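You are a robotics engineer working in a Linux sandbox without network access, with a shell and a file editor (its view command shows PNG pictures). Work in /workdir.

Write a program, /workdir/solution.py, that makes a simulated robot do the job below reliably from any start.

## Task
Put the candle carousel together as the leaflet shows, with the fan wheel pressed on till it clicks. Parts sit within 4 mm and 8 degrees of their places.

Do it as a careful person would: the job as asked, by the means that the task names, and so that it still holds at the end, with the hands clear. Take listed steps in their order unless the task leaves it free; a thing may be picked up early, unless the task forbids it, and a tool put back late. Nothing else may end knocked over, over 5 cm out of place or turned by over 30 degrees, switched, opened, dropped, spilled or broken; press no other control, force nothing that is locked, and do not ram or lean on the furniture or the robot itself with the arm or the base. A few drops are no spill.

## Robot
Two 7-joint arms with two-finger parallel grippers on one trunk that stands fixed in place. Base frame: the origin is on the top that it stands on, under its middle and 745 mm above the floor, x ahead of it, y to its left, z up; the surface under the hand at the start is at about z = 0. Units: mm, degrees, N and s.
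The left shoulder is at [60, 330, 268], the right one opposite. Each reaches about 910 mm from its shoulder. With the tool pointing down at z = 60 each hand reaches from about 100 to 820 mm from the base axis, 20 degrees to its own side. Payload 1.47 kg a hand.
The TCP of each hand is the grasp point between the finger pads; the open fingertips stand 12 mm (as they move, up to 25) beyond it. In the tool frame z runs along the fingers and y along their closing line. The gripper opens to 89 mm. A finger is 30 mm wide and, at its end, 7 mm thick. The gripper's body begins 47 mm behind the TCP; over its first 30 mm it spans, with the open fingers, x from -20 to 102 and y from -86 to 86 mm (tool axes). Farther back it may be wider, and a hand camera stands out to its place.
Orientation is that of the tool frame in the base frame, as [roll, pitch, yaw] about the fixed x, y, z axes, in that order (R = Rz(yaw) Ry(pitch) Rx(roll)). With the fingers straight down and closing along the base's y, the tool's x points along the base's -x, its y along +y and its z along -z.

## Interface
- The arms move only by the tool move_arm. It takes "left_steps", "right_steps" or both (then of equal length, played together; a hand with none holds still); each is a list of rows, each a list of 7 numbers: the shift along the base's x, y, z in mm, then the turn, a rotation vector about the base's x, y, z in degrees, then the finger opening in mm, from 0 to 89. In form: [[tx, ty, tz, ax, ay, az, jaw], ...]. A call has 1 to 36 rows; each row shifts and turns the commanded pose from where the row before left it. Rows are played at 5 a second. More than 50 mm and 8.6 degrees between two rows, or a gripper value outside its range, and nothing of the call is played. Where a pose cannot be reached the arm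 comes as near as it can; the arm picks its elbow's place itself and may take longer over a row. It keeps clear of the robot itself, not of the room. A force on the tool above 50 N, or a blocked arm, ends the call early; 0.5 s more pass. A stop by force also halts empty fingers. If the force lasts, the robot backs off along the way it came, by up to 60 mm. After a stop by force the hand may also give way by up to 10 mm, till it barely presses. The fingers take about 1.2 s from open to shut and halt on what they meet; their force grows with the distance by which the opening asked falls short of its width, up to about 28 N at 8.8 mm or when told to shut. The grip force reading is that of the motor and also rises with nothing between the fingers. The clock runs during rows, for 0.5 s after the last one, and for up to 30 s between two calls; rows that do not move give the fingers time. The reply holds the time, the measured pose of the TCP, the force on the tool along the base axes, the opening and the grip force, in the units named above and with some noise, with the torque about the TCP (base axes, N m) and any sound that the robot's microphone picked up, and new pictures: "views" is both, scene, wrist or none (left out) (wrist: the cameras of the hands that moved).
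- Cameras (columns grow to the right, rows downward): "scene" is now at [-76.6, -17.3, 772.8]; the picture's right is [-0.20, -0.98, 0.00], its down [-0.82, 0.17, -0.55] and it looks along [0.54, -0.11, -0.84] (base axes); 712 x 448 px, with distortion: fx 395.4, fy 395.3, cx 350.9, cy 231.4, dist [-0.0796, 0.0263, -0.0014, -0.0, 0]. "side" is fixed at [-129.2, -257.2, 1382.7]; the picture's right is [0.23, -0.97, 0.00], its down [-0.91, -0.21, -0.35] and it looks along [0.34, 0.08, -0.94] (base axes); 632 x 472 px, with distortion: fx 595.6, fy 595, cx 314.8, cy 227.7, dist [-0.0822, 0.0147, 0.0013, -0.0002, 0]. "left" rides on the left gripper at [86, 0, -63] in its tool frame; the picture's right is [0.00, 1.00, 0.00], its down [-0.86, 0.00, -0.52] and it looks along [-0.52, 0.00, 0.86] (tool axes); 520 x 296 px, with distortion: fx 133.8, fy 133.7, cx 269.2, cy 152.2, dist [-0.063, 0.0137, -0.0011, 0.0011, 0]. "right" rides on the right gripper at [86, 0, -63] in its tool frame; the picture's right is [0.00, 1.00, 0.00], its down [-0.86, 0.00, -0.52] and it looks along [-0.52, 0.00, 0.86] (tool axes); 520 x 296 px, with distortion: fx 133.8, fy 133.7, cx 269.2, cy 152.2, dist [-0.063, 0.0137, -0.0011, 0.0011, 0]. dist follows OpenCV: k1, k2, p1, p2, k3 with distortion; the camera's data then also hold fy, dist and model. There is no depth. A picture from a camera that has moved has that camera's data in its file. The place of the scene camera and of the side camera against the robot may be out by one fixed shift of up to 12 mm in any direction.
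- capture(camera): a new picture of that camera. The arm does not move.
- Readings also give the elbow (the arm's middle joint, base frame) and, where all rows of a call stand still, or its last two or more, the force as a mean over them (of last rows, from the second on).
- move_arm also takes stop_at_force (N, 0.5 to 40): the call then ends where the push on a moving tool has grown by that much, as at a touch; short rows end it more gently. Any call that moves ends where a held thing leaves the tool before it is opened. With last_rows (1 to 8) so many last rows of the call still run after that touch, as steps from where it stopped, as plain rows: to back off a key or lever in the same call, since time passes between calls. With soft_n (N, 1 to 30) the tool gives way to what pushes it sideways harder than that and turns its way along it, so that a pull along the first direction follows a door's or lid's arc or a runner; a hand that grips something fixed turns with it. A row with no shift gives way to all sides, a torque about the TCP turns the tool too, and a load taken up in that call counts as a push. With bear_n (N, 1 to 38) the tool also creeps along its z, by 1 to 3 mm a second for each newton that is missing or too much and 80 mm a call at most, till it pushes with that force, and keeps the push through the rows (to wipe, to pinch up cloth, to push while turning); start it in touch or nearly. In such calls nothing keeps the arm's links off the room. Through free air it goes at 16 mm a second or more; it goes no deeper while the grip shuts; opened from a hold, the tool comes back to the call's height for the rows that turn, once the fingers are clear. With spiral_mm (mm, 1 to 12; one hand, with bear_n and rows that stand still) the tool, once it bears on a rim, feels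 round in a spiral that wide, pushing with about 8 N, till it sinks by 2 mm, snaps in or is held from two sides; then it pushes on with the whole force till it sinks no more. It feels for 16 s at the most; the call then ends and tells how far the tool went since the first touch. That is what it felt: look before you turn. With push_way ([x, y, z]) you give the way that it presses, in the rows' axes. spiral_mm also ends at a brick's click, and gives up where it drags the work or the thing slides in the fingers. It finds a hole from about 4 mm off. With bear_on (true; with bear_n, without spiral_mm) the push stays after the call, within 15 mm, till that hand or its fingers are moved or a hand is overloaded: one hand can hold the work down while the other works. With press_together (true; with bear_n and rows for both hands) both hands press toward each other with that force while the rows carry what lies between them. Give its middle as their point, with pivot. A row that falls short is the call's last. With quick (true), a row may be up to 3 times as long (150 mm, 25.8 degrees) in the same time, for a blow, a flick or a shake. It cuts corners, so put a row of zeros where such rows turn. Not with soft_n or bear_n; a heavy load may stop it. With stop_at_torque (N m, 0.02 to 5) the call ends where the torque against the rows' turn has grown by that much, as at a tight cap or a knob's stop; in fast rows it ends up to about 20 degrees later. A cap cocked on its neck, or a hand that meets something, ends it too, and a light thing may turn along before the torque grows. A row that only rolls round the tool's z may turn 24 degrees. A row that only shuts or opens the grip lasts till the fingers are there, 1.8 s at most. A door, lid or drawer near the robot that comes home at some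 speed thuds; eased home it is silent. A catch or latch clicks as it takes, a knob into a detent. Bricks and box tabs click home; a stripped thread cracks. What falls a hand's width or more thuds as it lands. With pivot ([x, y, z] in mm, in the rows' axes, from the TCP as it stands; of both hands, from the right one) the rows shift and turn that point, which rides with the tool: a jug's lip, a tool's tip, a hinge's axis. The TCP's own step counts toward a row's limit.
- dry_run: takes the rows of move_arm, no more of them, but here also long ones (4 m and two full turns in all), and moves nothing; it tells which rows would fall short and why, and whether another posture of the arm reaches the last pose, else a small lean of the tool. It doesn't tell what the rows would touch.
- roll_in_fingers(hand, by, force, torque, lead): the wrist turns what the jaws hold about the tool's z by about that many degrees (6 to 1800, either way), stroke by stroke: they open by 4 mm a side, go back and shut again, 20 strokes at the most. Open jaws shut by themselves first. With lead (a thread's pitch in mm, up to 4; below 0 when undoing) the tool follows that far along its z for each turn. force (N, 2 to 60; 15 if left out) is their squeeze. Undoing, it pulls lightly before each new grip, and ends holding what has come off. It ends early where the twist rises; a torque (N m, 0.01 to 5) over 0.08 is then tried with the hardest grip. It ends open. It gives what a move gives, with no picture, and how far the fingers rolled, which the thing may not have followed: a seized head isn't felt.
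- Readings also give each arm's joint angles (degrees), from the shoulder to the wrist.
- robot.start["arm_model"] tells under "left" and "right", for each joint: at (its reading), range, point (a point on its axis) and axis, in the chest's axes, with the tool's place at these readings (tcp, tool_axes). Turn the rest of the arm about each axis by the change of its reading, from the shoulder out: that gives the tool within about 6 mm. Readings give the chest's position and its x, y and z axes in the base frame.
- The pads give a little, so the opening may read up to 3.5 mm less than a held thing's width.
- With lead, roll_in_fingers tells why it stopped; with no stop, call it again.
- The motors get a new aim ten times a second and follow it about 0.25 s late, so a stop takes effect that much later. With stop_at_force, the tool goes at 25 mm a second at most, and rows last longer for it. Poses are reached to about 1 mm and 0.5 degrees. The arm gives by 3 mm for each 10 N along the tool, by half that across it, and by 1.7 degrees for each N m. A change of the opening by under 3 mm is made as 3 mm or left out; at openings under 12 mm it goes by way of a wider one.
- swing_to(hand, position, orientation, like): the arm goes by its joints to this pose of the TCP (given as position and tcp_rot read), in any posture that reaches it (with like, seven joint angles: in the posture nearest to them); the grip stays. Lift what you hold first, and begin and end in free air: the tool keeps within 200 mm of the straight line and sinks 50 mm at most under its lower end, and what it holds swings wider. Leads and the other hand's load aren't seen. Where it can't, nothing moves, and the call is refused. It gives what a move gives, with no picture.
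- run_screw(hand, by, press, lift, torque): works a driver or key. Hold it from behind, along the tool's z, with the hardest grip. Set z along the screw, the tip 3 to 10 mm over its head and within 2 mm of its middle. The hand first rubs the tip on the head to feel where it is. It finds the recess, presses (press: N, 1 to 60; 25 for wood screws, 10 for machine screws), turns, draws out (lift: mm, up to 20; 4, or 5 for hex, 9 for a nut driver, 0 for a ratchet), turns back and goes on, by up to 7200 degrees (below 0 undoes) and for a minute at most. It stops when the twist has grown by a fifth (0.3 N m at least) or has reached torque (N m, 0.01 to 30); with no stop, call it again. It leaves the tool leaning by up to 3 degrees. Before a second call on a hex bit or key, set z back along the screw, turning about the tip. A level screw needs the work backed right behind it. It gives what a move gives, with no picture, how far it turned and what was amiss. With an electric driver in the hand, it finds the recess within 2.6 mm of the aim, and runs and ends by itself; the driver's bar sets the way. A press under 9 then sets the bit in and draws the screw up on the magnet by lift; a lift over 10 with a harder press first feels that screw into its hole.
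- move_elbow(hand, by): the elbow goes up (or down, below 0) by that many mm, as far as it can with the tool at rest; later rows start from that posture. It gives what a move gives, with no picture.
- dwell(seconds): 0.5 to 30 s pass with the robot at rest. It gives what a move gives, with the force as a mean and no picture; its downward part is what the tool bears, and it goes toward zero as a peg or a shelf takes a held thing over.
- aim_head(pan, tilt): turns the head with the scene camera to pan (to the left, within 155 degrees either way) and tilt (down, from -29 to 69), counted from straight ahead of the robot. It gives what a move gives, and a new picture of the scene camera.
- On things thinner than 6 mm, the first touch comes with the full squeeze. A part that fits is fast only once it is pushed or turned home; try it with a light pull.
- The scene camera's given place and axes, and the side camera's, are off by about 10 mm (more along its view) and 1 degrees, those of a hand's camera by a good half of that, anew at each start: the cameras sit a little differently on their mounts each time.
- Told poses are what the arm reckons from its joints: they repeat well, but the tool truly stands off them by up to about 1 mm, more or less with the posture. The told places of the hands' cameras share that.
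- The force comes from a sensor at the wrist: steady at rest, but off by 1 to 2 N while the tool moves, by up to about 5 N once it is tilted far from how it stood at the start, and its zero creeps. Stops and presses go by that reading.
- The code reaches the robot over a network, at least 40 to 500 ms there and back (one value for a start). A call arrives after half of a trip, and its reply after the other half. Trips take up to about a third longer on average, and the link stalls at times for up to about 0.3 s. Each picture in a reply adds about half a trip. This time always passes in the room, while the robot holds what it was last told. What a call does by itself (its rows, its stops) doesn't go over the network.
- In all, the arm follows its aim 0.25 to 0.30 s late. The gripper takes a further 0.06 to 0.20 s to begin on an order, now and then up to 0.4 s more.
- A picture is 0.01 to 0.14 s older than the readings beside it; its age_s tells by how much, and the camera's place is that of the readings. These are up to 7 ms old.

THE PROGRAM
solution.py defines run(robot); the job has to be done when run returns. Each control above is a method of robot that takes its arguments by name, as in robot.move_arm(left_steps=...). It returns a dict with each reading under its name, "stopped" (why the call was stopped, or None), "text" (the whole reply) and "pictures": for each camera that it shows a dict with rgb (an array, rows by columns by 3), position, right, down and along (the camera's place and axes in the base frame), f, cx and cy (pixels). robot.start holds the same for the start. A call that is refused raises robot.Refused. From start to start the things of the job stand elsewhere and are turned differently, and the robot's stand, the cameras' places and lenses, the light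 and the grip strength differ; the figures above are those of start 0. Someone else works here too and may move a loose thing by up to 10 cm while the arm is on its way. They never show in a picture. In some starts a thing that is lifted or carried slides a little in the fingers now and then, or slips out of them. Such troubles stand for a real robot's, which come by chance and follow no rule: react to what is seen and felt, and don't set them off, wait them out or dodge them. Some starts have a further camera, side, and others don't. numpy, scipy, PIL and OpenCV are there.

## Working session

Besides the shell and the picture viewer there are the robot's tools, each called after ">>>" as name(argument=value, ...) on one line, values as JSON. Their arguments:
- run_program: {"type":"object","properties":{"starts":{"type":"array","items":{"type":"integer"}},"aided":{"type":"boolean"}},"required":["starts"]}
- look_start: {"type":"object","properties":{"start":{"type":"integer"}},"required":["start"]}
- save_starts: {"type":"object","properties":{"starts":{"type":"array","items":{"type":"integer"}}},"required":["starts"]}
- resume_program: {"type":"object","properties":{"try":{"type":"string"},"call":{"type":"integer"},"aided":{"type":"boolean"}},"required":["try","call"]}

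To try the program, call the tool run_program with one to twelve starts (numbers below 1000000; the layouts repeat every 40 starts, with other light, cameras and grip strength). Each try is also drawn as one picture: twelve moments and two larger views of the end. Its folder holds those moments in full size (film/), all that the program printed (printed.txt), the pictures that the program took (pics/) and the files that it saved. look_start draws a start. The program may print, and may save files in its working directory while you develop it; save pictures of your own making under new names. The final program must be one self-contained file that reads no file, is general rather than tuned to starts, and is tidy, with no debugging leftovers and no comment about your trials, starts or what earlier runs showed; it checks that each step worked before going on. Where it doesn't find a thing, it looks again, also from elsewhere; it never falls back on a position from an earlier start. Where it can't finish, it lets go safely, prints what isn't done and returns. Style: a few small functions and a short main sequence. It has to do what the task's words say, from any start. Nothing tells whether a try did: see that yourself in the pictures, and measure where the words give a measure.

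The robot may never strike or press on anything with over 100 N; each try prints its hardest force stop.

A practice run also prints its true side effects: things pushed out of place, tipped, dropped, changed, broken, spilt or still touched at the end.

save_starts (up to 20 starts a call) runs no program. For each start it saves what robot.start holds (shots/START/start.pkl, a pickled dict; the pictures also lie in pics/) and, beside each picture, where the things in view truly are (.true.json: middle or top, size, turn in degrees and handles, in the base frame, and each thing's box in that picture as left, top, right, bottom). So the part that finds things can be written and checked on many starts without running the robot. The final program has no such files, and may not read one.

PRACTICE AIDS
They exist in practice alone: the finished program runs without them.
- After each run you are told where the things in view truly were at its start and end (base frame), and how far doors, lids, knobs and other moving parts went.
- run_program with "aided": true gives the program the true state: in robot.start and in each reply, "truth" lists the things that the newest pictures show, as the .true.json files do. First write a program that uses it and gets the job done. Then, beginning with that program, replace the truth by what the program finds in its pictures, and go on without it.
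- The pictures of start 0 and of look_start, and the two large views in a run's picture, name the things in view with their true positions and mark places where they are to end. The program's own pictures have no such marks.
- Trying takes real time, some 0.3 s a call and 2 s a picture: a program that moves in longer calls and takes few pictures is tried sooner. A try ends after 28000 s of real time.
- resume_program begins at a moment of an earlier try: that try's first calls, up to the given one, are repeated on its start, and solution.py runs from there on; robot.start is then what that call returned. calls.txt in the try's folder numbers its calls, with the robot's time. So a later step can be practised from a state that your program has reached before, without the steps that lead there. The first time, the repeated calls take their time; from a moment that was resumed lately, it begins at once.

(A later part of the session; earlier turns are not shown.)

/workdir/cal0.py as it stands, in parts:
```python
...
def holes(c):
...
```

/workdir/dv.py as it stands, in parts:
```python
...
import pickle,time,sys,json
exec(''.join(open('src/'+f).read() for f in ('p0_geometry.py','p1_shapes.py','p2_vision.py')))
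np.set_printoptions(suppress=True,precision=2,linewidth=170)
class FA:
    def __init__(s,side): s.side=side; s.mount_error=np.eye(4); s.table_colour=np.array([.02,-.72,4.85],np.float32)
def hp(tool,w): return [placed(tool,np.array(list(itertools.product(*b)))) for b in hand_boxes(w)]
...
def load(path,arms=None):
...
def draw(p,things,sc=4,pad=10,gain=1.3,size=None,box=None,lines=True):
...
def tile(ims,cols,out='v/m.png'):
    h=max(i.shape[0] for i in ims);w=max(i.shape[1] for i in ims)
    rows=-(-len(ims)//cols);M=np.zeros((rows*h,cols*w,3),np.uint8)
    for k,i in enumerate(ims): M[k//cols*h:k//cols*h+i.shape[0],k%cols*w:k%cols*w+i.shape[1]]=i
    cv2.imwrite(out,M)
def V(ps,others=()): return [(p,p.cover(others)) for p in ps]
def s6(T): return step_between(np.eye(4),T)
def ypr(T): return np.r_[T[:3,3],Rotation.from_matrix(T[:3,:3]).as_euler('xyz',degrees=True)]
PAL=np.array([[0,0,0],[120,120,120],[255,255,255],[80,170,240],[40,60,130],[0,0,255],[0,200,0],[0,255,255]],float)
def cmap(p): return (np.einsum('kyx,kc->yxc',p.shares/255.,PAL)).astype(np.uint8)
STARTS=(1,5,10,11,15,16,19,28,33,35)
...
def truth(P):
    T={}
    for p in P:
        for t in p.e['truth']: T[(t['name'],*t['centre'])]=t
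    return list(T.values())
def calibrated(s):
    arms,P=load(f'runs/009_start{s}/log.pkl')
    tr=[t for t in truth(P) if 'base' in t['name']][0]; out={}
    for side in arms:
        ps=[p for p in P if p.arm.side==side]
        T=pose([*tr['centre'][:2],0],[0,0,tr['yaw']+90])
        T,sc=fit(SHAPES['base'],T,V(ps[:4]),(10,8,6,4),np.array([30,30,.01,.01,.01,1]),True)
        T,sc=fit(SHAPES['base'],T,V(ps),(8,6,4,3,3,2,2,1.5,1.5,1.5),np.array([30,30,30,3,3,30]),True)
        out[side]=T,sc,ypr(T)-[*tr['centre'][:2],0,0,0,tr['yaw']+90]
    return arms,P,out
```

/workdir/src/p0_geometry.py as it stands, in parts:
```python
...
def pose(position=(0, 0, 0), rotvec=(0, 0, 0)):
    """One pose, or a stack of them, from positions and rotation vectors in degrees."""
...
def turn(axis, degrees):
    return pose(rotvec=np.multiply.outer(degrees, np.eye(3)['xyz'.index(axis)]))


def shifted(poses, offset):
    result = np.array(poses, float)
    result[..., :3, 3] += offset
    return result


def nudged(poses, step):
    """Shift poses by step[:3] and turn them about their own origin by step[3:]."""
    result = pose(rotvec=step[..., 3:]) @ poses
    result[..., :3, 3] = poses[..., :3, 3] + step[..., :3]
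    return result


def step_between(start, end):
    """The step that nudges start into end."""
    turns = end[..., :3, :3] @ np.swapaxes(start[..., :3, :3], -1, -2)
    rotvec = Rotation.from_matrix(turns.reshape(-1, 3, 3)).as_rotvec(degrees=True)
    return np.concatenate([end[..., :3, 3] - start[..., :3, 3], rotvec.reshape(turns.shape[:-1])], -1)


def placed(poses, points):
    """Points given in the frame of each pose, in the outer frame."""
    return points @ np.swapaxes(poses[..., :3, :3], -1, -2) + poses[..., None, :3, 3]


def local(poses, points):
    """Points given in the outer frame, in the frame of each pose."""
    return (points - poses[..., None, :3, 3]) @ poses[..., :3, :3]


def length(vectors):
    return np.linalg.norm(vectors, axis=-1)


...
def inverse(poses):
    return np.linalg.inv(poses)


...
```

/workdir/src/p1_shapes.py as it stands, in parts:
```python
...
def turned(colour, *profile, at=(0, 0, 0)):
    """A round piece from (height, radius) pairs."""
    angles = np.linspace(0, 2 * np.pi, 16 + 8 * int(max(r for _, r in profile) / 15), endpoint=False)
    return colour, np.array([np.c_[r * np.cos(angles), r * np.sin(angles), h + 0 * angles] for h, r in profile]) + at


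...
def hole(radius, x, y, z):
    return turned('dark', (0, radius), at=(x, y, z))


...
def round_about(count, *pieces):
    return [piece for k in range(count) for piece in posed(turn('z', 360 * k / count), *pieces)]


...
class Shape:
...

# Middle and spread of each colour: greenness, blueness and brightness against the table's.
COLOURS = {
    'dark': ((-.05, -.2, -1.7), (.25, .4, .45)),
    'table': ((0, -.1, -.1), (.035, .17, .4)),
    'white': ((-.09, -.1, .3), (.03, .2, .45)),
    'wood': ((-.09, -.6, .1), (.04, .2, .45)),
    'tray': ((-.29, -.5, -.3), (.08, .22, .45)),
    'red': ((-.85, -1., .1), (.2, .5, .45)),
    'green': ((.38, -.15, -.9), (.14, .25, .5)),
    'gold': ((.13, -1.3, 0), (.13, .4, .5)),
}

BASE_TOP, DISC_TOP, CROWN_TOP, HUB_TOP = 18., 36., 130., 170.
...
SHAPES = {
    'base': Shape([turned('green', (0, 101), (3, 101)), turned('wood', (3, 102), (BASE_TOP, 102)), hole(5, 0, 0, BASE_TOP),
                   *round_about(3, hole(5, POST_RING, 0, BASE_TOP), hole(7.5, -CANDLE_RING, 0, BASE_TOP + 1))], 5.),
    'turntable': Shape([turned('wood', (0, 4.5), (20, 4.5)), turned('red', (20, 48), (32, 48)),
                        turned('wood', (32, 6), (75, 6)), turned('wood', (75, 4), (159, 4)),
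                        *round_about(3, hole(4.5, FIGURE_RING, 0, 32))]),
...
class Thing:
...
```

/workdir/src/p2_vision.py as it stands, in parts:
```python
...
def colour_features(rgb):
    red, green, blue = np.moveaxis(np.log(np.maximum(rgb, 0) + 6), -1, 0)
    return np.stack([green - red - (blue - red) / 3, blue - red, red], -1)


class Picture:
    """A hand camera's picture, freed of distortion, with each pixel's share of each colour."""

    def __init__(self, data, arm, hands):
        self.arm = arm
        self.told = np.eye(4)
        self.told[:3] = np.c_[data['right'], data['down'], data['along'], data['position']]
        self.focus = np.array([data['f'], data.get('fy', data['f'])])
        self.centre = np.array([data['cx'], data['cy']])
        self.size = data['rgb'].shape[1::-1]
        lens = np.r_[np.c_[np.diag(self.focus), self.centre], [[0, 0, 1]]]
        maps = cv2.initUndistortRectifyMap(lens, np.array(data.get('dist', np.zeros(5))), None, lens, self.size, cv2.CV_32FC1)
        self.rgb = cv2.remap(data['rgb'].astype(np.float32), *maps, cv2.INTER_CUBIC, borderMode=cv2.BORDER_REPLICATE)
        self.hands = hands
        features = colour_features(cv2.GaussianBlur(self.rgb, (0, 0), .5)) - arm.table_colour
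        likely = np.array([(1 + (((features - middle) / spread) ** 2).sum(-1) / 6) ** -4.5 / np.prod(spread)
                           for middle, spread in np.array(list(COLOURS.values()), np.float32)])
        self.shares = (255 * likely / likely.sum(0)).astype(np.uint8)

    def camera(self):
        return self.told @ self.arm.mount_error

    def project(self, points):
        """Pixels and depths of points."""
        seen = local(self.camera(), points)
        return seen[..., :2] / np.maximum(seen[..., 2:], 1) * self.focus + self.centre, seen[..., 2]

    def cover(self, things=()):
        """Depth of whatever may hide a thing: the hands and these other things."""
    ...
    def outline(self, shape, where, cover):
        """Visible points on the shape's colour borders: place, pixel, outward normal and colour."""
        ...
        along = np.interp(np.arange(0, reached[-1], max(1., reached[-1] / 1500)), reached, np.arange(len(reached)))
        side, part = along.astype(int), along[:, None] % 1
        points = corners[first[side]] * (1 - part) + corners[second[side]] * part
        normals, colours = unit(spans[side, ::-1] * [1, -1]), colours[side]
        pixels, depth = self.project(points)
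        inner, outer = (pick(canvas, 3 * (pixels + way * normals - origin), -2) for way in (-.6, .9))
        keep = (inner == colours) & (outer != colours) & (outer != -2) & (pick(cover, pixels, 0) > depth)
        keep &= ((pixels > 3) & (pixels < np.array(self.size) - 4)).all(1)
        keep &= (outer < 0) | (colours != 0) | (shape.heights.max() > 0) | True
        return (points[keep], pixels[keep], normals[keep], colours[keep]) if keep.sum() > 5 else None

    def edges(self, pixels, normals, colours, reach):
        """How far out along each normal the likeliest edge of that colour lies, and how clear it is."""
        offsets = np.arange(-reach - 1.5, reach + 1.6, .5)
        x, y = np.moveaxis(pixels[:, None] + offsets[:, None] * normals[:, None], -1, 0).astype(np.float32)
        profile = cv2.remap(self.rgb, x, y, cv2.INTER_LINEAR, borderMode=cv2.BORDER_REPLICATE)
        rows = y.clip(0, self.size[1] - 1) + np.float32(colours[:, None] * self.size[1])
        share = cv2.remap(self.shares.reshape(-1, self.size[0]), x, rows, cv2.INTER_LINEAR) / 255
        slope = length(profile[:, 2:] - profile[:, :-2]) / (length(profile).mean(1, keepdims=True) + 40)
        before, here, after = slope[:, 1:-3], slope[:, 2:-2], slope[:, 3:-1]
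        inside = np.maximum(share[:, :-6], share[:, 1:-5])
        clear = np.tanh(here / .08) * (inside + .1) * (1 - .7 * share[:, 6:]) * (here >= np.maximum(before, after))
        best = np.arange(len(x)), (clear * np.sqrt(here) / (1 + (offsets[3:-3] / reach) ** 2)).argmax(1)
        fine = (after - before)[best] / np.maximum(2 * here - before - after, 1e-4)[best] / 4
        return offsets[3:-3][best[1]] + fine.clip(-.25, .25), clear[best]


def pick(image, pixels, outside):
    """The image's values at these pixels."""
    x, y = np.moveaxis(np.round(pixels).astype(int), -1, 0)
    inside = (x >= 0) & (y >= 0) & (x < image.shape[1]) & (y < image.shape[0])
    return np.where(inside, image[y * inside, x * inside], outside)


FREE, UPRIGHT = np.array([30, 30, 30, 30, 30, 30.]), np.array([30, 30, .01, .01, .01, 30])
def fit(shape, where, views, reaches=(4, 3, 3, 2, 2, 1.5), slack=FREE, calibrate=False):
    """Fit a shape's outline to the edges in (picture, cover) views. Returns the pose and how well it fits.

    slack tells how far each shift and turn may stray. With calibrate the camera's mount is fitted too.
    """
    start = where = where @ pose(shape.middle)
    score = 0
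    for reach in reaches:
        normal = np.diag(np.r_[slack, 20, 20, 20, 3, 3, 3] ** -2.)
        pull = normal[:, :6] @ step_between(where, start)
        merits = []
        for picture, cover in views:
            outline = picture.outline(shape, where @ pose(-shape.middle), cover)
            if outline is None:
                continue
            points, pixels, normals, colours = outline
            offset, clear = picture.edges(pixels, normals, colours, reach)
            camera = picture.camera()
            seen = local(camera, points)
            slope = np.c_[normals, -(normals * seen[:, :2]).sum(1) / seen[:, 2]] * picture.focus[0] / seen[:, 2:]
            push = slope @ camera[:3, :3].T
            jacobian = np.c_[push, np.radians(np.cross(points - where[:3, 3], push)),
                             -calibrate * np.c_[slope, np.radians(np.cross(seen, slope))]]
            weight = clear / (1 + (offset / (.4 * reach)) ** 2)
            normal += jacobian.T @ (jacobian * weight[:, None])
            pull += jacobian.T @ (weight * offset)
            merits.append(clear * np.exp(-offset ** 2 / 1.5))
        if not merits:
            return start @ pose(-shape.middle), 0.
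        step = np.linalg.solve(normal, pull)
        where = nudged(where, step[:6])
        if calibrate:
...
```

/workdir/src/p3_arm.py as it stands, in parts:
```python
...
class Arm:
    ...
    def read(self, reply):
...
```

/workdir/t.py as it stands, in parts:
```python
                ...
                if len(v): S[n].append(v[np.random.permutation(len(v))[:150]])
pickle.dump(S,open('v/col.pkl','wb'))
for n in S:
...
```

```bash
cd /workdir && python - <<'E'
import re
s=open('src/p1_shapes.py').read()
a=s.index("COLOURS = {"); b=s.index("}\n",a)+2
s=s[:a]+"""COLOURS = {
    'dark': ((-.05, -.2, -1.6), (.2, .5, .4)),
    'table': ((-.005, -.08, -.05), (.03, .16, .35)),
    'white': ((-.09, -.12, .1), (.035, .17, .4)),
    'wood': ((-.09, -.6, .2), (.04, .2, .4)),
    'tray': ((-.23, -.75, -.3), (.05, .22, .35)),
    'red': ((-.75, -1.4, -.1), (.2, .45, .4)),
    'green': ((.4, -.15, -.9), (.14, .25, .4)),
    'gold': ((.16, -1.6, 0), (.11, .4, .45)),
}
"""+s[b:]
open('src/p1_shapes.py','w').write(s)
s=open('src/p2_vision.py').read()
a=s.index("        offsets = np.arange(-reach"); b=s.index("def pick(")
s=s[:a]+'''        band = 2 + int(reach / 1.5)
        offsets = np.arange(-2 * reach - band - 1, 2 * reach + band + 1.5) / 2
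        x, y = np.moveaxis(pixels[:, None] + offsets[:, None] * normals[:, None], -1, 0).astype(np.float32)
        profile = cv2.remap(self.rgb, x, y, cv2.INTER_LINEAR, borderMode=cv2.BORDER_REPLICATE)
        slope = length(np.roll(profile, 1, 1) - np.roll(profile, -1, 1)) / (length(profile).mean(1, keepdims=True) + 40)
        rows = y.clip(0, self.size[1] - 1) + np.float32(colours[:, None] * self.size[1])
        total = cv2.remap(self.shares.reshape(-1, self.size[0]), x, rows, cv2.INTER_LINEAR).cumsum(1) / (255. * band)
        at = np.arange(band + 1, len(offsets) - band - 1)
        inside, outside = total[:, at - 1] - total[:, at - band - 1], total[:, at + band + 1] - total[:, at + 1]
        before, here, after = slope[:, at - 1], slope[:, at], slope[:, at + 1]
        clear = np.tanh(here / .08) * np.sqrt(inside + .01) * (1 - .7 * outside) * (here >= np.maximum(before, after))
        best = np.arange(len(x)), (clear * here ** .25 / (1 + (offsets[at] / reach) ** 2)).argmax(1)
        fine = (after - before)[best] / np.maximum(2 * here - before - after, 1e-4)[best] / 4
        return offsets[at][best[1]] + fine.clip(-.25, .25), clear[best]


'''+s[b:]
s=s.replace("        keep &= (outer < 0) | (colours != 0) | (shape.heights.max() > 0) | True\n","")
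s=s.replace("""        normal = np.diag(np.r_[slack, 20, 20, 20, 3, 3, 3] ** -2.)
        pull = normal[:, :6] @ step_between(where, start)
""","""        normal = np.diag((reach / np.r_[slack, 6, 6, 6, .7, .7, .7]) ** 2)
        pull = normal @ np.r_[step_between(where, start), step_between(views[0][0].arm.mount_error, np.eye(4))]
""").replace("clear / (1 + (offset / (.4 * reach)) ** 2)","clear ** 2 / (1 + (offset / (.4 * reach)) ** 2)")
open('src/p2_vision.py','w').write(s)
s=open('dv.py').read()
s=s.replace("""        T,sc=fit(SHAPES['base'],T,V(ps[:4]),(10,8,6,4),np.array([30,30,.01,.01,.01,1]),True)
        T,sc=fit(SHAPES['base'],T,V(ps),(8,6,4,3,3,2,2,1.5,1.5,1.5),np.array([30,30,30,3,3,30]),True)
""","""        T,sc=fit(SHAPES['base'],T,V(ps),(16,12,8,6),np.array([10,10,.01,.01,.01,.01]),True)
        T,sc=fit(SHAPES['base'],T,V(ps),(4,3,3,2,2,1.5,1.5,1.5),np.array([30,30,30,3,3,30]),True)
""")
open('dv.py','w').write(s)
E
python t.py | grep -v ref
```

```text
1 left 0.39 [1.45 0.02 2.   0.31 0.02 0.13] [ 3.13  1.26 -2.23  0.47 -0.2  -0.16]
1 right 0.39 [ 0.39  0.07 -0.01 -0.05  0.14  0.76] [ 0.93 -0.07 -2.4   0.15  0.03 -0.31]
5 left 0.44 [0.84 0.31 1.57 0.12 0.25 0.02] [-1.   -3.94 -6.84 -0.04 -0.05  0.26]
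5 right 0.44 [-0.68 -0.38  1.14 -0.02  0.2   0.21] [-5.01 -3.31 -9.36 -0.26  0.38  0.05]
10 left 0.48 [ 1.45 -1.07  0.66  0.08  0.17 -0.02] [ 2.53 -3.41 -9.21 -1.03  0.55  0.44]
10 right 0.42 [ 0.63 -0.51 -0.02  0.1  -0.02 -0.35] [-0.04  2.07 -3.36  0.23  0.13  0.48]
11 left 0.44 [-1.2   0.69  1.3   0.13  0.17 -0.14] [-0.09  2.74 -8.23 -0.99  0.01  0.14]
11 right 0.4 [-0.09  0.87  1.19 -0.06  0.03 -0.27] [-3.89 -1.93 -2.23  0.14 -0.46 -0.6 ]
15 left 0.44 [-0.81  1.82  1.25  0.29  0.32  0.1 ] [ 1.24 -0.52 -1.22 -0.24  0.32  0.1 ]
15 right 0.37 [-0.21  1.1  -0.14  0.39  0.09 -0.66] [  5.56   1.22 -11.11  -0.82   0.67   0.83]
16 left 0.43 [ 2.15 -0.6   1.21  0.31  0.28  0.09] [ 4.21 -1.02 -6.06 -0.13 -0.45 -0.32]
16 right 0.45 [ 0.79 -0.37 -0.3   0.02  0.28  0.09] [  7.21  -2.43 -13.48  -0.15   0.19  -0.09]
19 left 0.48 [ 1.76 -0.02  1.4   0.24  0.19 -0.06] [ 3.87 -3.29  5.46  0.22  0.19 -0.32]
19 right 0.43 [ 0.05  0.39  0.62 -0.14  0.15 -0.2 ] [-1.07  4.53 -5.77  0.38 -0.02 -0.27]
28 left 0.48 [ 1.45  1.2   1.04  0.35  0.15 -0.51] [-7.67 -4.91 -6.24  0.12  0.07 -0.06]
28 right 0.4 [ 1.03  1.12  0.37  0.15  0.02 -0.27] [ 4.6  -1.2  -6.87 -0.68  0.31 -0.03]
33 left 0.38 [ 1.08 -0.36  1.19  0.02  0.09  0.15] [-2.93 -0.26  1.97 -0.31 -0.03 -0.59]
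33 right 0.45 [ 0.16 -0.25  0.04 -0.07  0.25 -0.16] [ 0.62  8.86 -0.   -1.12 -0.32  0.  ]
35 left 0.45 [1.23 1.51 1.17 0.15 0.13 0.58] [-4.43  4.72  3.53 -0.76  0.23 -0.38]
35 right 0.38 [ 0.27  1.08 -0.14 -0.44  0.39  0.13] [ 3.14 -1.09 -3.44 -0.31  0.33 -0.44]
dark 19841
[[-0.78 -0.31 -0.07  0.06  0.24]
 [-1.61 -1.36 -0.9  -0.3   0.03]
 [-1.82 -1.38 -0.78 -0.1   0.25]]
table 29250
[[-0.24 -0.04 -0.01  0.01  0.03]
 [-0.77 -0.25  0.    0.05  0.08]
 [-0.65 -0.33  0.01  0.21  0.34]]
white 2999
[[-0.27 -0.13 -0.09 -0.04  0.01]
 [-0.76 -0.33 -0.17 -0.03  0.04]
 [-0.74 -0.4  -0.12  0.16  0.36]]
wood 24478
[[-0.16 -0.11 -0.09 -0.08 -0.03]
 [-0.93 -0.66 -0.48 -0.36 -0.27]
 [-0.09  0.17  0.43  0.56  0.67]]
tray 14613
[[-0.31 -0.25 -0.22 -0.2  -0.17]
 [-1.06 -0.91 -0.78 -0.59 -0.35]
 [-0.76 -0.42 -0.22 -0.05  0.09]]
red 17077
[[-1.21 -0.99 -0.77 -0.36 -0.21]
 [-2.04 -1.81 -1.46 -0.91 -0.6 ]
 [-0.66 -0.34 -0.08  0.17  0.32]]
green 7278
[[ 0.02  0.26  0.43  0.52  0.56]
 [-0.53 -0.34 -0.16  0.03  0.12]
 [-1.4  -1.25 -1.07 -0.78 -0.22]]
gold 5370
[[-0.03  0.02  0.16  0.28  0.36]
 [-2.25 -2.02 -1.62 -0.85 -0.25]
 [-0.56 -0.28 -0.02  0.26  0.41]]
```

```bash
cd /workdir && cat > t2.py <<'E'
from dv import *
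S=pickle.load(open('v/col.pkl','rb'))
ims=[]
for ax,(lo,hi) in ((1,(-2.4,.6)),(2,(-1.6,1.))):
    im=np.full((800,900,3),40,np.uint8)
    for k,n in enumerate(S):
        if n=='dark': continue
        v=np.concatenate(S[n]); v=v[np.random.permutation(len(v))[:5000]]
        for a,b in zip(((v[:,0]+.6)*750).astype(int),((v[:,ax]-lo)/(hi-lo)*800).astype(int)):
            if 0<=a<900 and 0<=b<800: im[b,a]=PAL[k] if n!='tray' else (255,80,80)
    for x in np.arange(-.5,.6,.1): cv2.putText(im,'%.1f'%x,(int((x+.6)*750),12),0,.4,(255,255,0))
    for y in np.arange(-2.25,1,.25): cv2.putText(im,'%.2f'%y,(0,int((y-lo)/(hi-lo)*800)),0,.4,(255,255,0))
    ims.append(im)
tile(ims,2)
E
python t2.py
```

```text
(no output)
```

View /workdir/v/m.png

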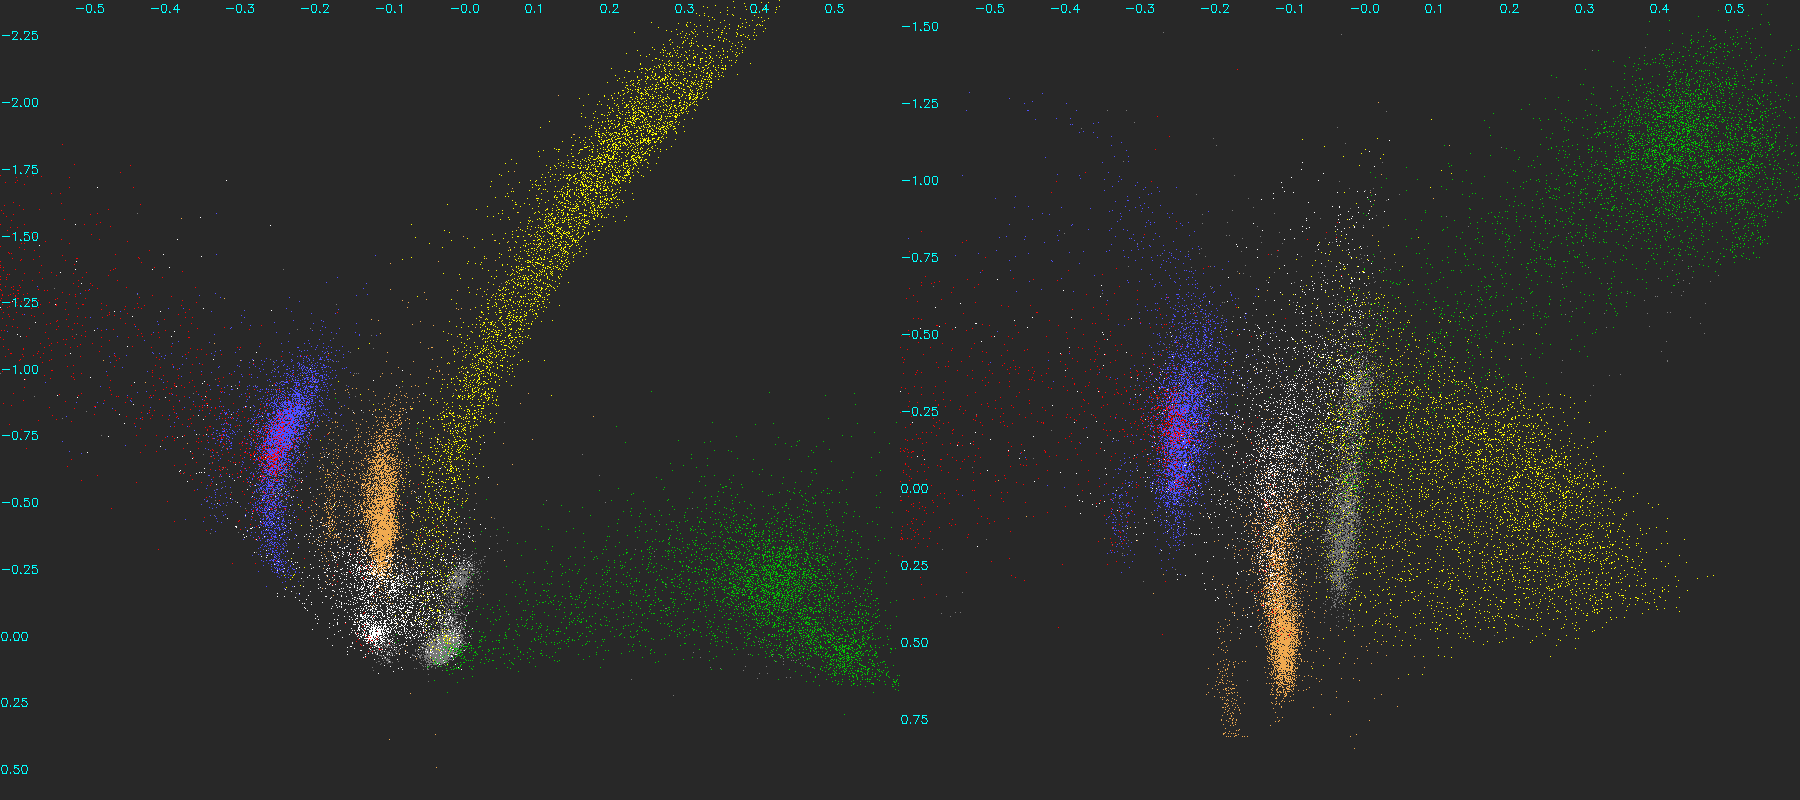

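```bash
cd /workdir && cat > t2.py <<'E'
from dv import *
for s in STARTS:
    arms,P,out=calibrated(s); B=out['left'][0]; cand=[t for t in truth(P) if 'candle' in t['name']][1]['centre']
    for side in arms:
        ps=[p for p in P if p.arm.side==side]; F=[colour_features(cv2.GaussianBlur(p.rgb,(0,0),.5)) for p in ps]
        def samp(pts):
            o=[]
            for p,f in zip(ps,F):
                px,d=p.project(pts); ok=(d>50)&(pick(p.cover(),px,0)>1e3); x,y=px[ok].round().astype(int).T; o.append(f[y,x])
            return np.concatenate(o)
        a=np.radians(np.arange(0,360,3)); ring=lambda r,z:placed(B,np.c_[r*np.cos(a),r*np.sin(a),z+0*a])
        t=samp(ring(125,0)); w=samp(ring(40,18)); tr=samp(np.array(cand)+np.c_[40+10*np.cos(a),60*np.sin(a),0*a-21])
        tm=np.median(t[t[:,0]>np.percentile(t[:,0],80)-.06],0)
        print(s,side[0],tm,np.median(w,0),np.median(w,0)-tm,np.median(tr,0)-tm,'noise',(np.percentile(w[:,0],[16,84])@[-.5,.5]).round(3))
E
python t2.py
```

```text
1 l [ 0.01 -0.76  4.94] [-0.07 -1.16  5.46] [-0.07 -0.4   0.51] [-0.21 -0.83 -0.31] noise 0.008
1 r [ 0.02 -0.71  4.88] [-0.06 -1.11  5.37] [-0.07 -0.4   0.49] [-0.2  -0.82 -0.26] noise 0.01
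5 l [ 0.02 -0.71  4.74] [-0.06 -1.14  5.3 ] [-0.08 -0.43  0.56] [-0.21 -0.83 -0.22] noise 0.008
5 r [ 0.03 -0.73  4.75] [-0.05 -1.17  5.29] [-0.08 -0.44  0.55] [-0.21 -0.8  -0.18] noise 0.007
10 l [ 0.03 -0.75  4.73] [-0.06 -1.2   5.26] [-0.09 -0.45  0.53] [-0.21 -0.82 -0.18] noise 0.01
10 r [ 0.03 -0.7   4.89] [-0.05 -1.15  5.37] [-0.08 -0.45  0.48] [-0.22 -0.78 -0.17] noise 0.006
11 l [ 0.03 -0.72  4.74] [-0.05 -1.15  5.32] [-0.08 -0.43  0.58] [-0.21 -0.85 -0.29] noise 0.008
11 r [ 0.03 -0.71  4.78] [-0.05 -1.14  5.33] [-0.08 -0.43  0.55] [-0.2  -0.82 -0.3 ] noise 0.012
15 l [ 0.03 -0.73  4.8 ] [-0.06 -1.19  5.28] [-0.08 -0.46  0.48] [-0.22 -0.83 -0.21] noise 0.008
15 r [ 0.05 -0.68  4.73] [-0.03 -1.15  5.19] [-0.08 -0.47  0.46] [-0.22 -0.79 -0.23] noise 0.009
16 l [ 0.01 -0.69  4.79] [-0.07 -1.14  5.34] [-0.09 -0.45  0.55] [-0.21 -0.81 -0.15] noise 0.01
16 r [ 0.01 -0.76  4.86] [-0.08 -1.21  5.36] [-0.09 -0.45  0.5 ] [-0.21 -0.78 -0.15] noise 0.007
19 l [ 0.02 -0.76  4.66] [-0.07 -1.22  5.2 ] [-0.09 -0.46  0.54] [-0.21 -0.84 -0.12] noise 0.008
19 r [ 0.01 -0.81  4.83] [-0.08 -1.28  5.31] [-0.09 -0.48  0.48] [-0.21 -0.78 -0.08] noise 0.009
28 l [ 0.02 -0.79  4.84] [-0.06 -1.23  5.34] [-0.08 -0.44  0.49] [-0.21 -0.82 -0.17] noise 0.01
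28 r [ 0.03 -0.69  4.9 ] [-0.05 -1.14  5.34] [-0.08 -0.45  0.45] [-0.21 -0.79 -0.1 ] noise 0.011
33 l [ 0.05 -0.69  4.77] [-0.02 -1.12  5.36] [-0.08 -0.43  0.6 ] [-0.21 -0.81 -0.22] noise 0.007
33 r [ 0.01 -0.77  4.83] [-0.06 -1.19  5.39] [-0.07 -0.43  0.56] [-0.21 -0.8  -0.24] noise 0.008
35 l [-0.   -0.74  4.68] [-0.08 -1.19  5.22] [-0.08 -0.45  0.55] [-0.23 -0.78 -0.06] noise 0.008
35 r [-0.03 -0.99  4.95] [-0.12 -1.45  5.43] [-0.08 -0.46  0.48] [-0.22 -0.74 -0.18] noise 0.007
```

```bash
cd /workdir
python - <<'E'
s=open('src/p1_shapes.py').read()
a=s.index("# Middle and spread"); b=s.index("}\n",a)+2
s=s[:a]+"""# Middle and spread of each colour: greenness, blueness and brightness against the table's.
COLOURS = {
    'dark': ((-.05, -.2, -1.7), (.15, .5, .4)),
    'table': ((0, -.1, -.1), (.02, .15, .35)),
    'white': ((-.09, -.1, .1), (.025, .14, .4)),
    'wood': ((-.085, -.6, .1), (.025, .2, .4)),
    'tray': ((-.22, -.72, -.3), (.035, .22, .4)),
    'red': ((-.72, -1.35, -.1), (.2, .45, .4)),
    'green': ((.38, -.15, -.9), (.13, .22, .4)),
    'gold': ((.12, -1.45, -.1), (.1, .4, .45)),
}
"""+s[b:]
open('src/p1_shapes.py','w').write(s)
s=open('src/p2_vision.py').read()
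a=s.index("        features = colour_features(cv2"); b=s.index("    def camera(self)")
s=s[:a]+'''        if arm.table_colour is None:
            arm.table_colour = self.table_colour()
        self.shares = (255 * colour_shares(cv2.GaussianBlur(self.rgb, (0, 0), .5), arm.table_colour)).astype(np.uint8)

    def table_colour(self):
        """The greenest of the large areas before the robot is the table."""
        pixels, _ = self.project(np.mgrid[100:420:4, -300:300:4, 0:1].reshape(3, -1).T)
        x, y = pixels[pick(self.cover(), pixels, 0) > 1e3].round().astype(int).T
        features = colour_features(cv2.blur(self.rgb, (3, 3))[y, x])
        features = features[abs(features[:, 0] - np.percentile(features[:, 0], 80)) < .04]
        return np.percentile(features, [50, 70, 50], axis=0).diagonal().astype(np.float32)

'''+s[b:]
s=s.replace('''class Picture:''','''def colour_shares(rgb, table_colour):
    """How much each pixel looks like each colour. Small dim spots count as dark: they are holes."""
    features = colour_features(rgb) - table_colour
    likely = np.array([(1 + (((features - middle) / spread) ** 2).sum(-1) / 6) ** -4.5 / np.prod(spread)
                       for middle, spread in np.array(list(COLOURS.values()), np.float32)])
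    shares = likely / likely.sum(0)
    light = rgb.sum(-1).clip(0) + 10
    around = cv2.morphologyEx(light, cv2.MORPH_CLOSE, cv2.getStructuringElement(cv2.MORPH_ELLIPSE, (17, 17)))
    shares[0] = np.maximum(shares[0], np.clip(2.4 - 3 * light / around, 0, 1))
    return shares


class Picture:''')
open('src/p2_vision.py','w').write(s)
s=open('dv.py').read()
s=s.replace("s.table_colour=np.array([.02,-.72,4.85],np.float32)","s.table_colour=None")
s=s.replace("def cmap(p): return (np.einsum('kyx,kc->yxc',p.shares/255.,PAL)).astype(np.uint8)","def cmap(p): return (np.einsum('kyx,kc->yxc',p.shares/255.,PAL)*(1-.7*p.shares[0]/255.)[...,None]).astype(np.uint8)")
open('dv.py','w').write(s)
E
cat > t.py <<'E'
from dv import *
ims=[]
for s in (15,35,33):
    arms,P,out=calibrated(s)
    for side in arms: print(s,side,round(out[side][1],2),out[side][2],s6(arms[side].mount_error),arms[side].table_colour)
    for i in (3,7,12,15)[:4 if s==15 else 0]+(3,14)[:2*(s!=15)]: ims+=[P[i].rgb[::-1,::-1,::-1].clip(0,255).astype(np.uint8)[70:,20:500],cmap(P[i])[::-1,::-1][70:,20:500]]
tile(ims,4)
E
python t.py
```

```text
15 left 0.61 [-0.88  1.75  0.15  0.67  0.38 -0.21] [ 2.51 -2.31 -0.19 -0.62 -0.05  0.3 ] [ 0.03 -0.7   4.99]
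15 right 0.55 [-0.26  1.12 -0.35 -0.03  0.16 -0.62] [  5.31   0.2  -10.79  -1.07   0.77   0.69] [ 0.05 -0.65  4.85]
35 left 0.62 [1.22 1.45 0.35 0.44 0.31 0.47] [-4.02  3.09  4.25 -1.13  0.11 -0.36] [ 0.   -0.7   4.93]
35 right 0.6 [ 0.2   1.07 -0.02 -0.28  0.34  0.17] [ 2.61 -0.38 -3.43 -0.11  0.5  -0.64] [-0.03 -0.95  5.12]
33 left 0.59 [ 1.03 -0.39  0.12  0.37  0.21 -0.23] [-1.75 -1.93  2.91 -0.66 -0.39 -0.37] [ 0.05 -0.67  4.94]
33 right 0.61 [-0.   -0.22 -0.11 -0.3   0.07 -0.33] [ 0.47  8.45  0.29 -1.21 -0.28  0.13] [ 0.02 -0.73  5.03]
```

View /workdir/v/m.png

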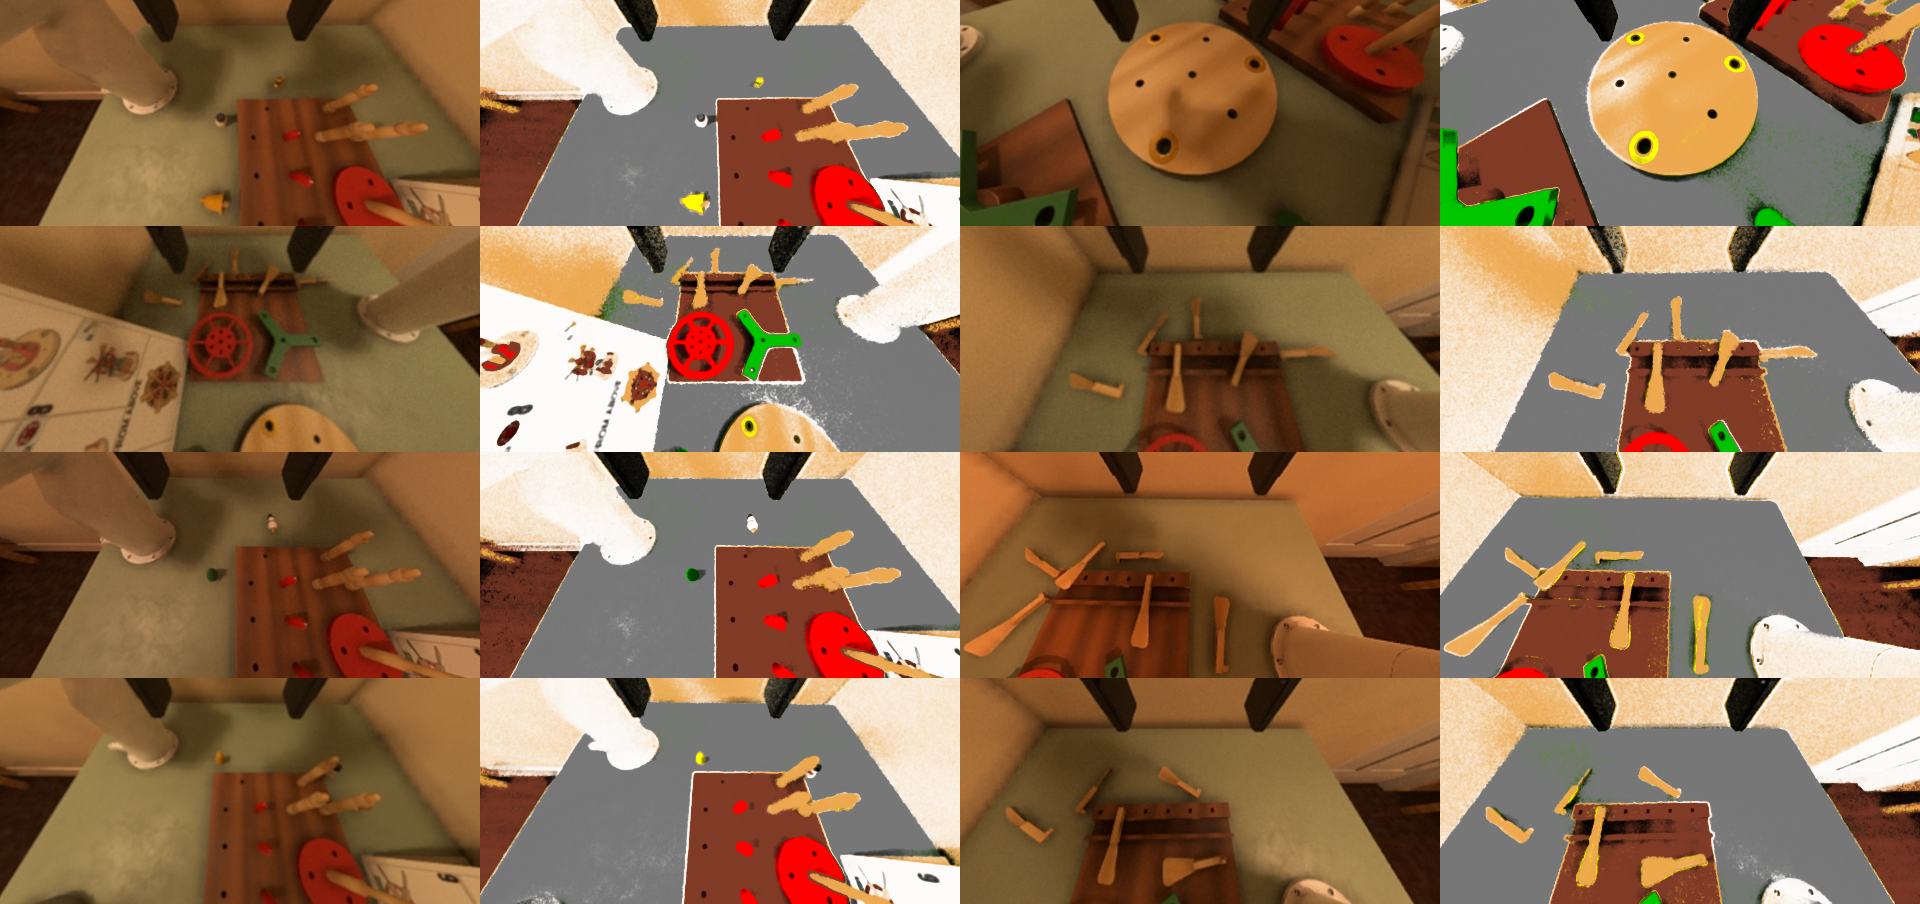

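```bash
cd /workdir && cat >> dv.py <<'E'
def tune(make,par,poses,views,slack=FREE,rounds=(3,2,2,1.5,1.5,1.5),fixed=()):
    """joint fit of shape parameters; poses: list, views: list of lists"""
    par=dict(par); keys=[k for k in par if k not in fixed]; mk=lambda p:Shape(make(**p),50.)
    for reach in rounds:
      for it in range(3):
        sh=mk(par); D=[(mk({**par,k:par[k]+.1}).corners-sh.corners)/.1 for k in keys]; n=len(keys)
        H=np.eye(n+6*len(poses))*.3; g=np.zeros(len(H)); sc=[]
        for j,(T,vs) in enumerate(zip(poses,views)):
            ix=np.r_[np.arange(n),n+6*j+np.arange(6)]; H[ix[n:],ix[n:]]+=slack**-2.
            for p,cov in vs:
                o=p.outline(sh,T,cov)
                if o is None: continue
                pts,px,nr,col=o; off,cl=p.edges(px,nr,col,reach); cam=p.camera(); seen=local(cam,pts)
                push=(np.c_[nr,-(nr*seen[:,:2]).sum(1)/seen[:,2]]*p.focus[0]/seen[:,2:])@cam[:3,:3].T
                f,s2,part=p._dbg
                J=np.c_[np.stack([(((d[f]*(1-part)+d[s2]*part)@T[:3,:3].T)*push).sum(1) for d in D],1),push,np.radians(np.cross(pts-T[:3,3],push))]
                w=cl**2/(1+(off/(.4*reach))**2); H[np.ix_(ix,ix)]+=J.T@(J*w[:,None]); g[ix]+=J.T@(w*off); sc.append(cl*np.exp(-off**2/1.5))
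        x=np.linalg.solve(H,g)
        for k,v in zip(keys,x): par[k]+=v
        poses=[nudged(T,x[n+6*j:n+6*j+6]) for j,T in enumerate(poses)]
    sd=np.sqrt(np.diag(np.linalg.inv(H)))
    print('score %.2f'%np.concatenate(sc).mean(),' '.join('%s=%.2f(%.1f)'%(k,par[k],e) for k,e in zip(keys,sd))); [print('  ',ypr(T)) for T in poses[:4]]
    return mk(par),poses
def load_json(run,arms,ids):
    import glob; out=[]
    for i in ids:
        f=glob.glob(f'{run}/pics/%03d_*t.png'%i)[0]; d=json.load(open(f[:-4]+'.json')); d={k:(np.array(v) if isinstance(v,list) else v) for k,v in d.items()}
        d['rgb']=cv2.imread(f)[:,:,::-1].copy(); a=arms[f.split('_')[-1][:-4]]
        cam=np.eye(4); cam[:3]=np.c_[d['right'],d['down'],d['along'],d['position']]
        M=np.eye(4); M[:3]=np.c_[[0,1,0],[-.855,0,-.518],[-.518,0,.855],[86,0,-63]]
        out.append(Picture(d,a,hp(cam@inverse(M),89)))
    return out
def start0():
    arms,P=load('runs/006_start0/log.pkl'); out={}
    for side in arms:
        ps=[p for p in P if p.arm.side==side and p.tag=='cal']; T=pose([324,-53,0],[0,0,2])
        T,sc=fit(SHAPES['base'],T,V(ps),(16,12,8,6),np.array([10,10,.01,.01,.01,.01]),True)
        T,sc=fit(SHAPES['base'],T,V(ps),(4,3,3,2,2,1.5,1.5,1.5),UPRIGHT,True); out[side]=T
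        print(side,sc,ypr(T),s6(arms[side].mount_error))
    return arms,P,out
E
sed -i "s/^exec(''.join(open('src\/'+f).read() for f in ('p0_geometry.py','p1_shapes.py','p2_vision.py')))/exec(''.join(open('src\/'+f).read() for f in ('p0_geometry.py','p1_shapes.py','p2_vision.py')).replace('        return (points[keep]','        self._dbg=first[side][keep],second[side][keep],part[keep]\\\\n        return (points[keep]'))/" dv.py && sed -i 's/(4,3,3,2,2,1.5,1.5,1.5),np.array(\[30,30,30,3,3,30\]),True)/(4,3,3,2,2,1.5,1.5,1.5),UPRIGHT,True)/' dv.py
cat > t.py <<'E'
from dv import *
def base(R,top,felt,rf,pr,cr,h,hc,ch):
    return [turned('green',(0,rf),(felt,rf)),turned('wood',(felt,R),(top,R)),hole(hc,0,0,top),*round_about(3,hole(h,pr,0,top),hole(ch,-cr,0,top+1))]
poses=[];views=[]
for s in STARTS[:6]:
    arms,P,out=calibrated(s)
    for side in arms: poses.append(out[side][0]); views.append(V([p for p in P if p.arm.side==side]))
tune(base,dict(R=102,top=18,felt=3,rf=101,pr=64,cr=83,h=5,hc=5,ch=7.5),poses,views,UPRIGHT,(1.5,1.5))
arms,P,out=start0(); print(np.load('cal1_left.npy'),np.load('cal1_right.npy'))
A,Q=load('runs/008_start40/log.pkl'); ps=Q[:7]; T=pose([324,-53,0],[0,0,2])
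T,sc=fit(SHAPES['base'],T,V(ps),(16,12,8,6),np.array([10,10,.01,.01,.01,.01]),True)
T,sc=fit(SHAPES['base'],T,V(ps),(4,3,3,2,2,1.5,1.5,1.5),UPRIGHT,True); print(sc,ypr(T),s6(A['right'].mount_error))
def tt(d0,d1,R,s1,h1,s2,top,fr,fh):
    return [turned('wood',(0,4.5),(d0,4.5)),turned('red',(d0,R),(d1,R)),turned('wood',(d1,s1),(h1,s1)),turned('wood',(h1,s2),(top,s2)),*round_about(3,hole(fh,fr,0,d1))]
par=dict(d0=16,d1=28,R=48,s1=6,h1=75,s2=4,top=159,fr=30,fh=4.5)
sh=Shape(tt(**par)); best=max((fit(sh,shifted(T,[0,0,4.5])@turn('z',a),V(ps[2:]),(6,4,3,2),UPRIGHT) for a in range(0,120,10)),key=lambda r:r[1]); print(best[1])
sh,(T2,)=tune(tt,par,[best[0]],[V(ps[2:])],np.array([30,30,.001,1,1,30]))
tile([draw(p,[Thing('tt',T2,sh),Thing('base',T)],size=600) for p in (ps[2],ps[3],ps[5])],3)
E
python t.py
```

```text
score 0.64 R=101.69(0.0) top=18.18(0.0) felt=21.81(0.8) rf=100.46(0.3) pr=65.17(0.0) cr=84.32(0.0) h=4.96(0.0) hc=4.94(0.0) ch=7.01(0.0)
   [271.48 -97.05   0.     0.02   0.     2.11]
   [270.43 -96.88  -0.    -0.01   0.01   2.51]
   [ 318.82 -106.73   -0.      0.02    0.02   -3.18]
   [ 317.36 -107.25    0.     -0.01    0.01   -2.92]
left 0.5706803848820511 [323.79 -54.99  -0.     0.     0.     1.76] [-0.48  1.82  8.76 -0.66  0.21 -0.03]
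right 0.6611770546858707 [324.07 -54.06  -0.     0.     0.     1.74] [ -1.1    1.53 -13.5   -0.25  -0.14  -0.88]
[-0.95  2.12 11.92 -0.01  0.01  0.  ] [-1.31  0.7  -9.95 -0.01 -0.   -0.02]
0.4636571563591558 [323.68 -53.22  -0.     0.    -0.     1.52] [ 1.85 -0.26  3.14  0.05  0.29  0.12]
0.5002776512732429
score 0.57 d0=15.71(0.2) d1=28.69(0.2) R=48.40(0.1) s1=7.34(0.2) h1=80.66(1.1) s2=4.12(0.1) top=159.49(0.3) fr=31.52(0.2) fh=4.00(0.1)
   [323.95 -52.71   4.5    0.1    0.15  58.63]
```

View /workdir/v/m.png

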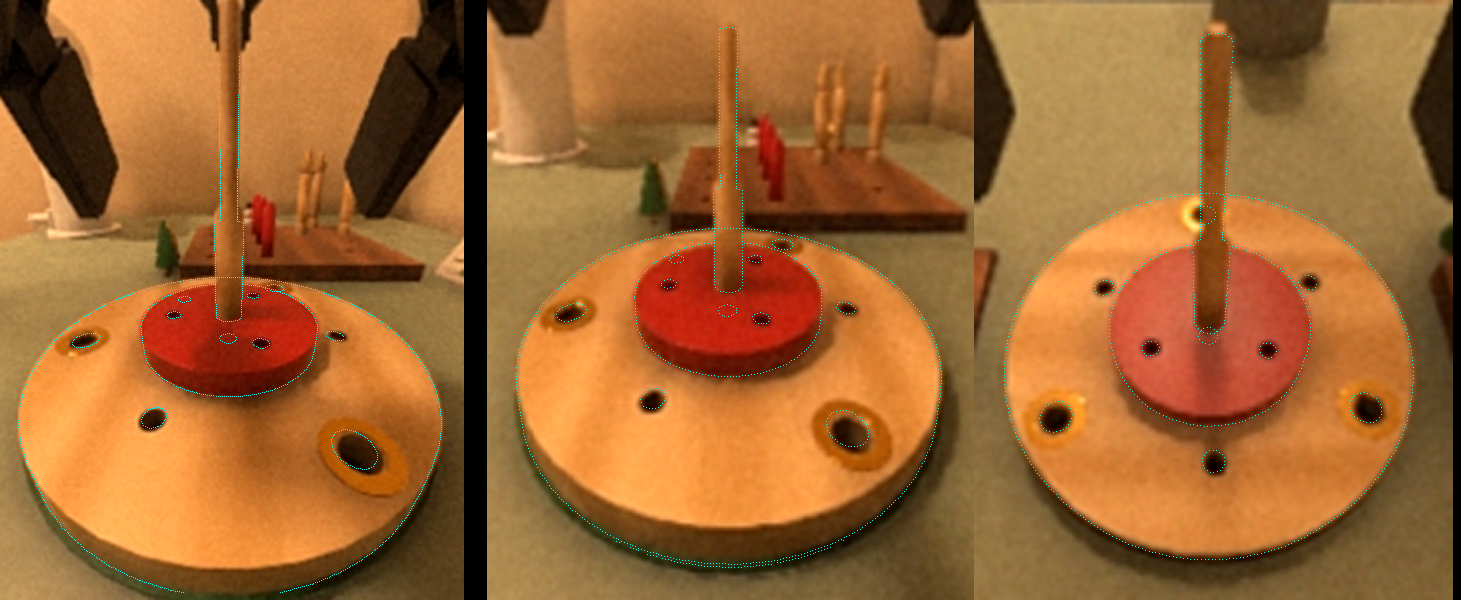

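```bash
cd /workdir && sed -i "s/turned('green', (0, 101), (3, 101)), turned('wood', (3, 102), (BASE_TOP, 102))/turned('green', (0, 102), (3, 102)), turned('wood', (3, 100), (BASE_TOP, 100))/; s/hole(7.5, -CANDLE_RING/hole(7.2, -CANDLE_RING/" src/p1_shapes.py && sed -i 's/R=102,top=18,felt=3,rf=101/R=100,top=18,felt=3,rf=102/' t.py && cat >> t.py <<'E'
sh=Shape([turned('green',(0,102),(3,102)),turned('wood',(3,100),(18,100))])
from ortho import ortho
E
sed -i '$d' t.py; python t.py
```

```text
score 0.58 R=99.97(0.0) top=18.03(0.0) felt=15.95(0.4) rf=101.65(0.1) pr=64.07(0.0) cr=82.92(0.0) h=4.87(0.0) hc=4.85(0.0) ch=6.92(0.0)
   [271.38 -96.95   0.     0.01  -0.01   2.24]
   [270.25 -96.99  -0.     0.    -0.     2.24]
   [ 318.72 -106.61    0.      0.      0.01   -3.09]
   [ 317.22 -107.37    0.     -0.01   -0.     -3.01]
left 0.6405968482112203 [324.05 -54.78   0.     0.     0.     1.87] [-0.77  1.95 11.46 -0.71  0.27 -0.09]
right 0.725811684847014 [324.25 -53.95  -0.     0.     0.     1.8 ] [ -1.38   1.63 -10.78  -0.25  -0.1   -0.9 ]
[-0.95  2.12 11.92 -0.01  0.01  0.  ] [-1.31  0.7  -9.95 -0.01 -0.   -0.02]
0.4902599599353879 [324.25 -52.66   0.    -0.     0.     1.65] [ 1.52 -1.87  6.11 -0.19  0.35 -0.12]
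0.5479389058146076
score 0.59 d0=15.48(0.2) d1=27.91(0.1) R=47.89(0.1) s1=7.17(0.2) h1=82.67(0.9) s2=4.05(0.1) top=159.15(0.3) fr=31.17(0.2) fh=3.98(0.1)
   [324.23 -52.49   4.5    0.03  -0.02  58.91]
```

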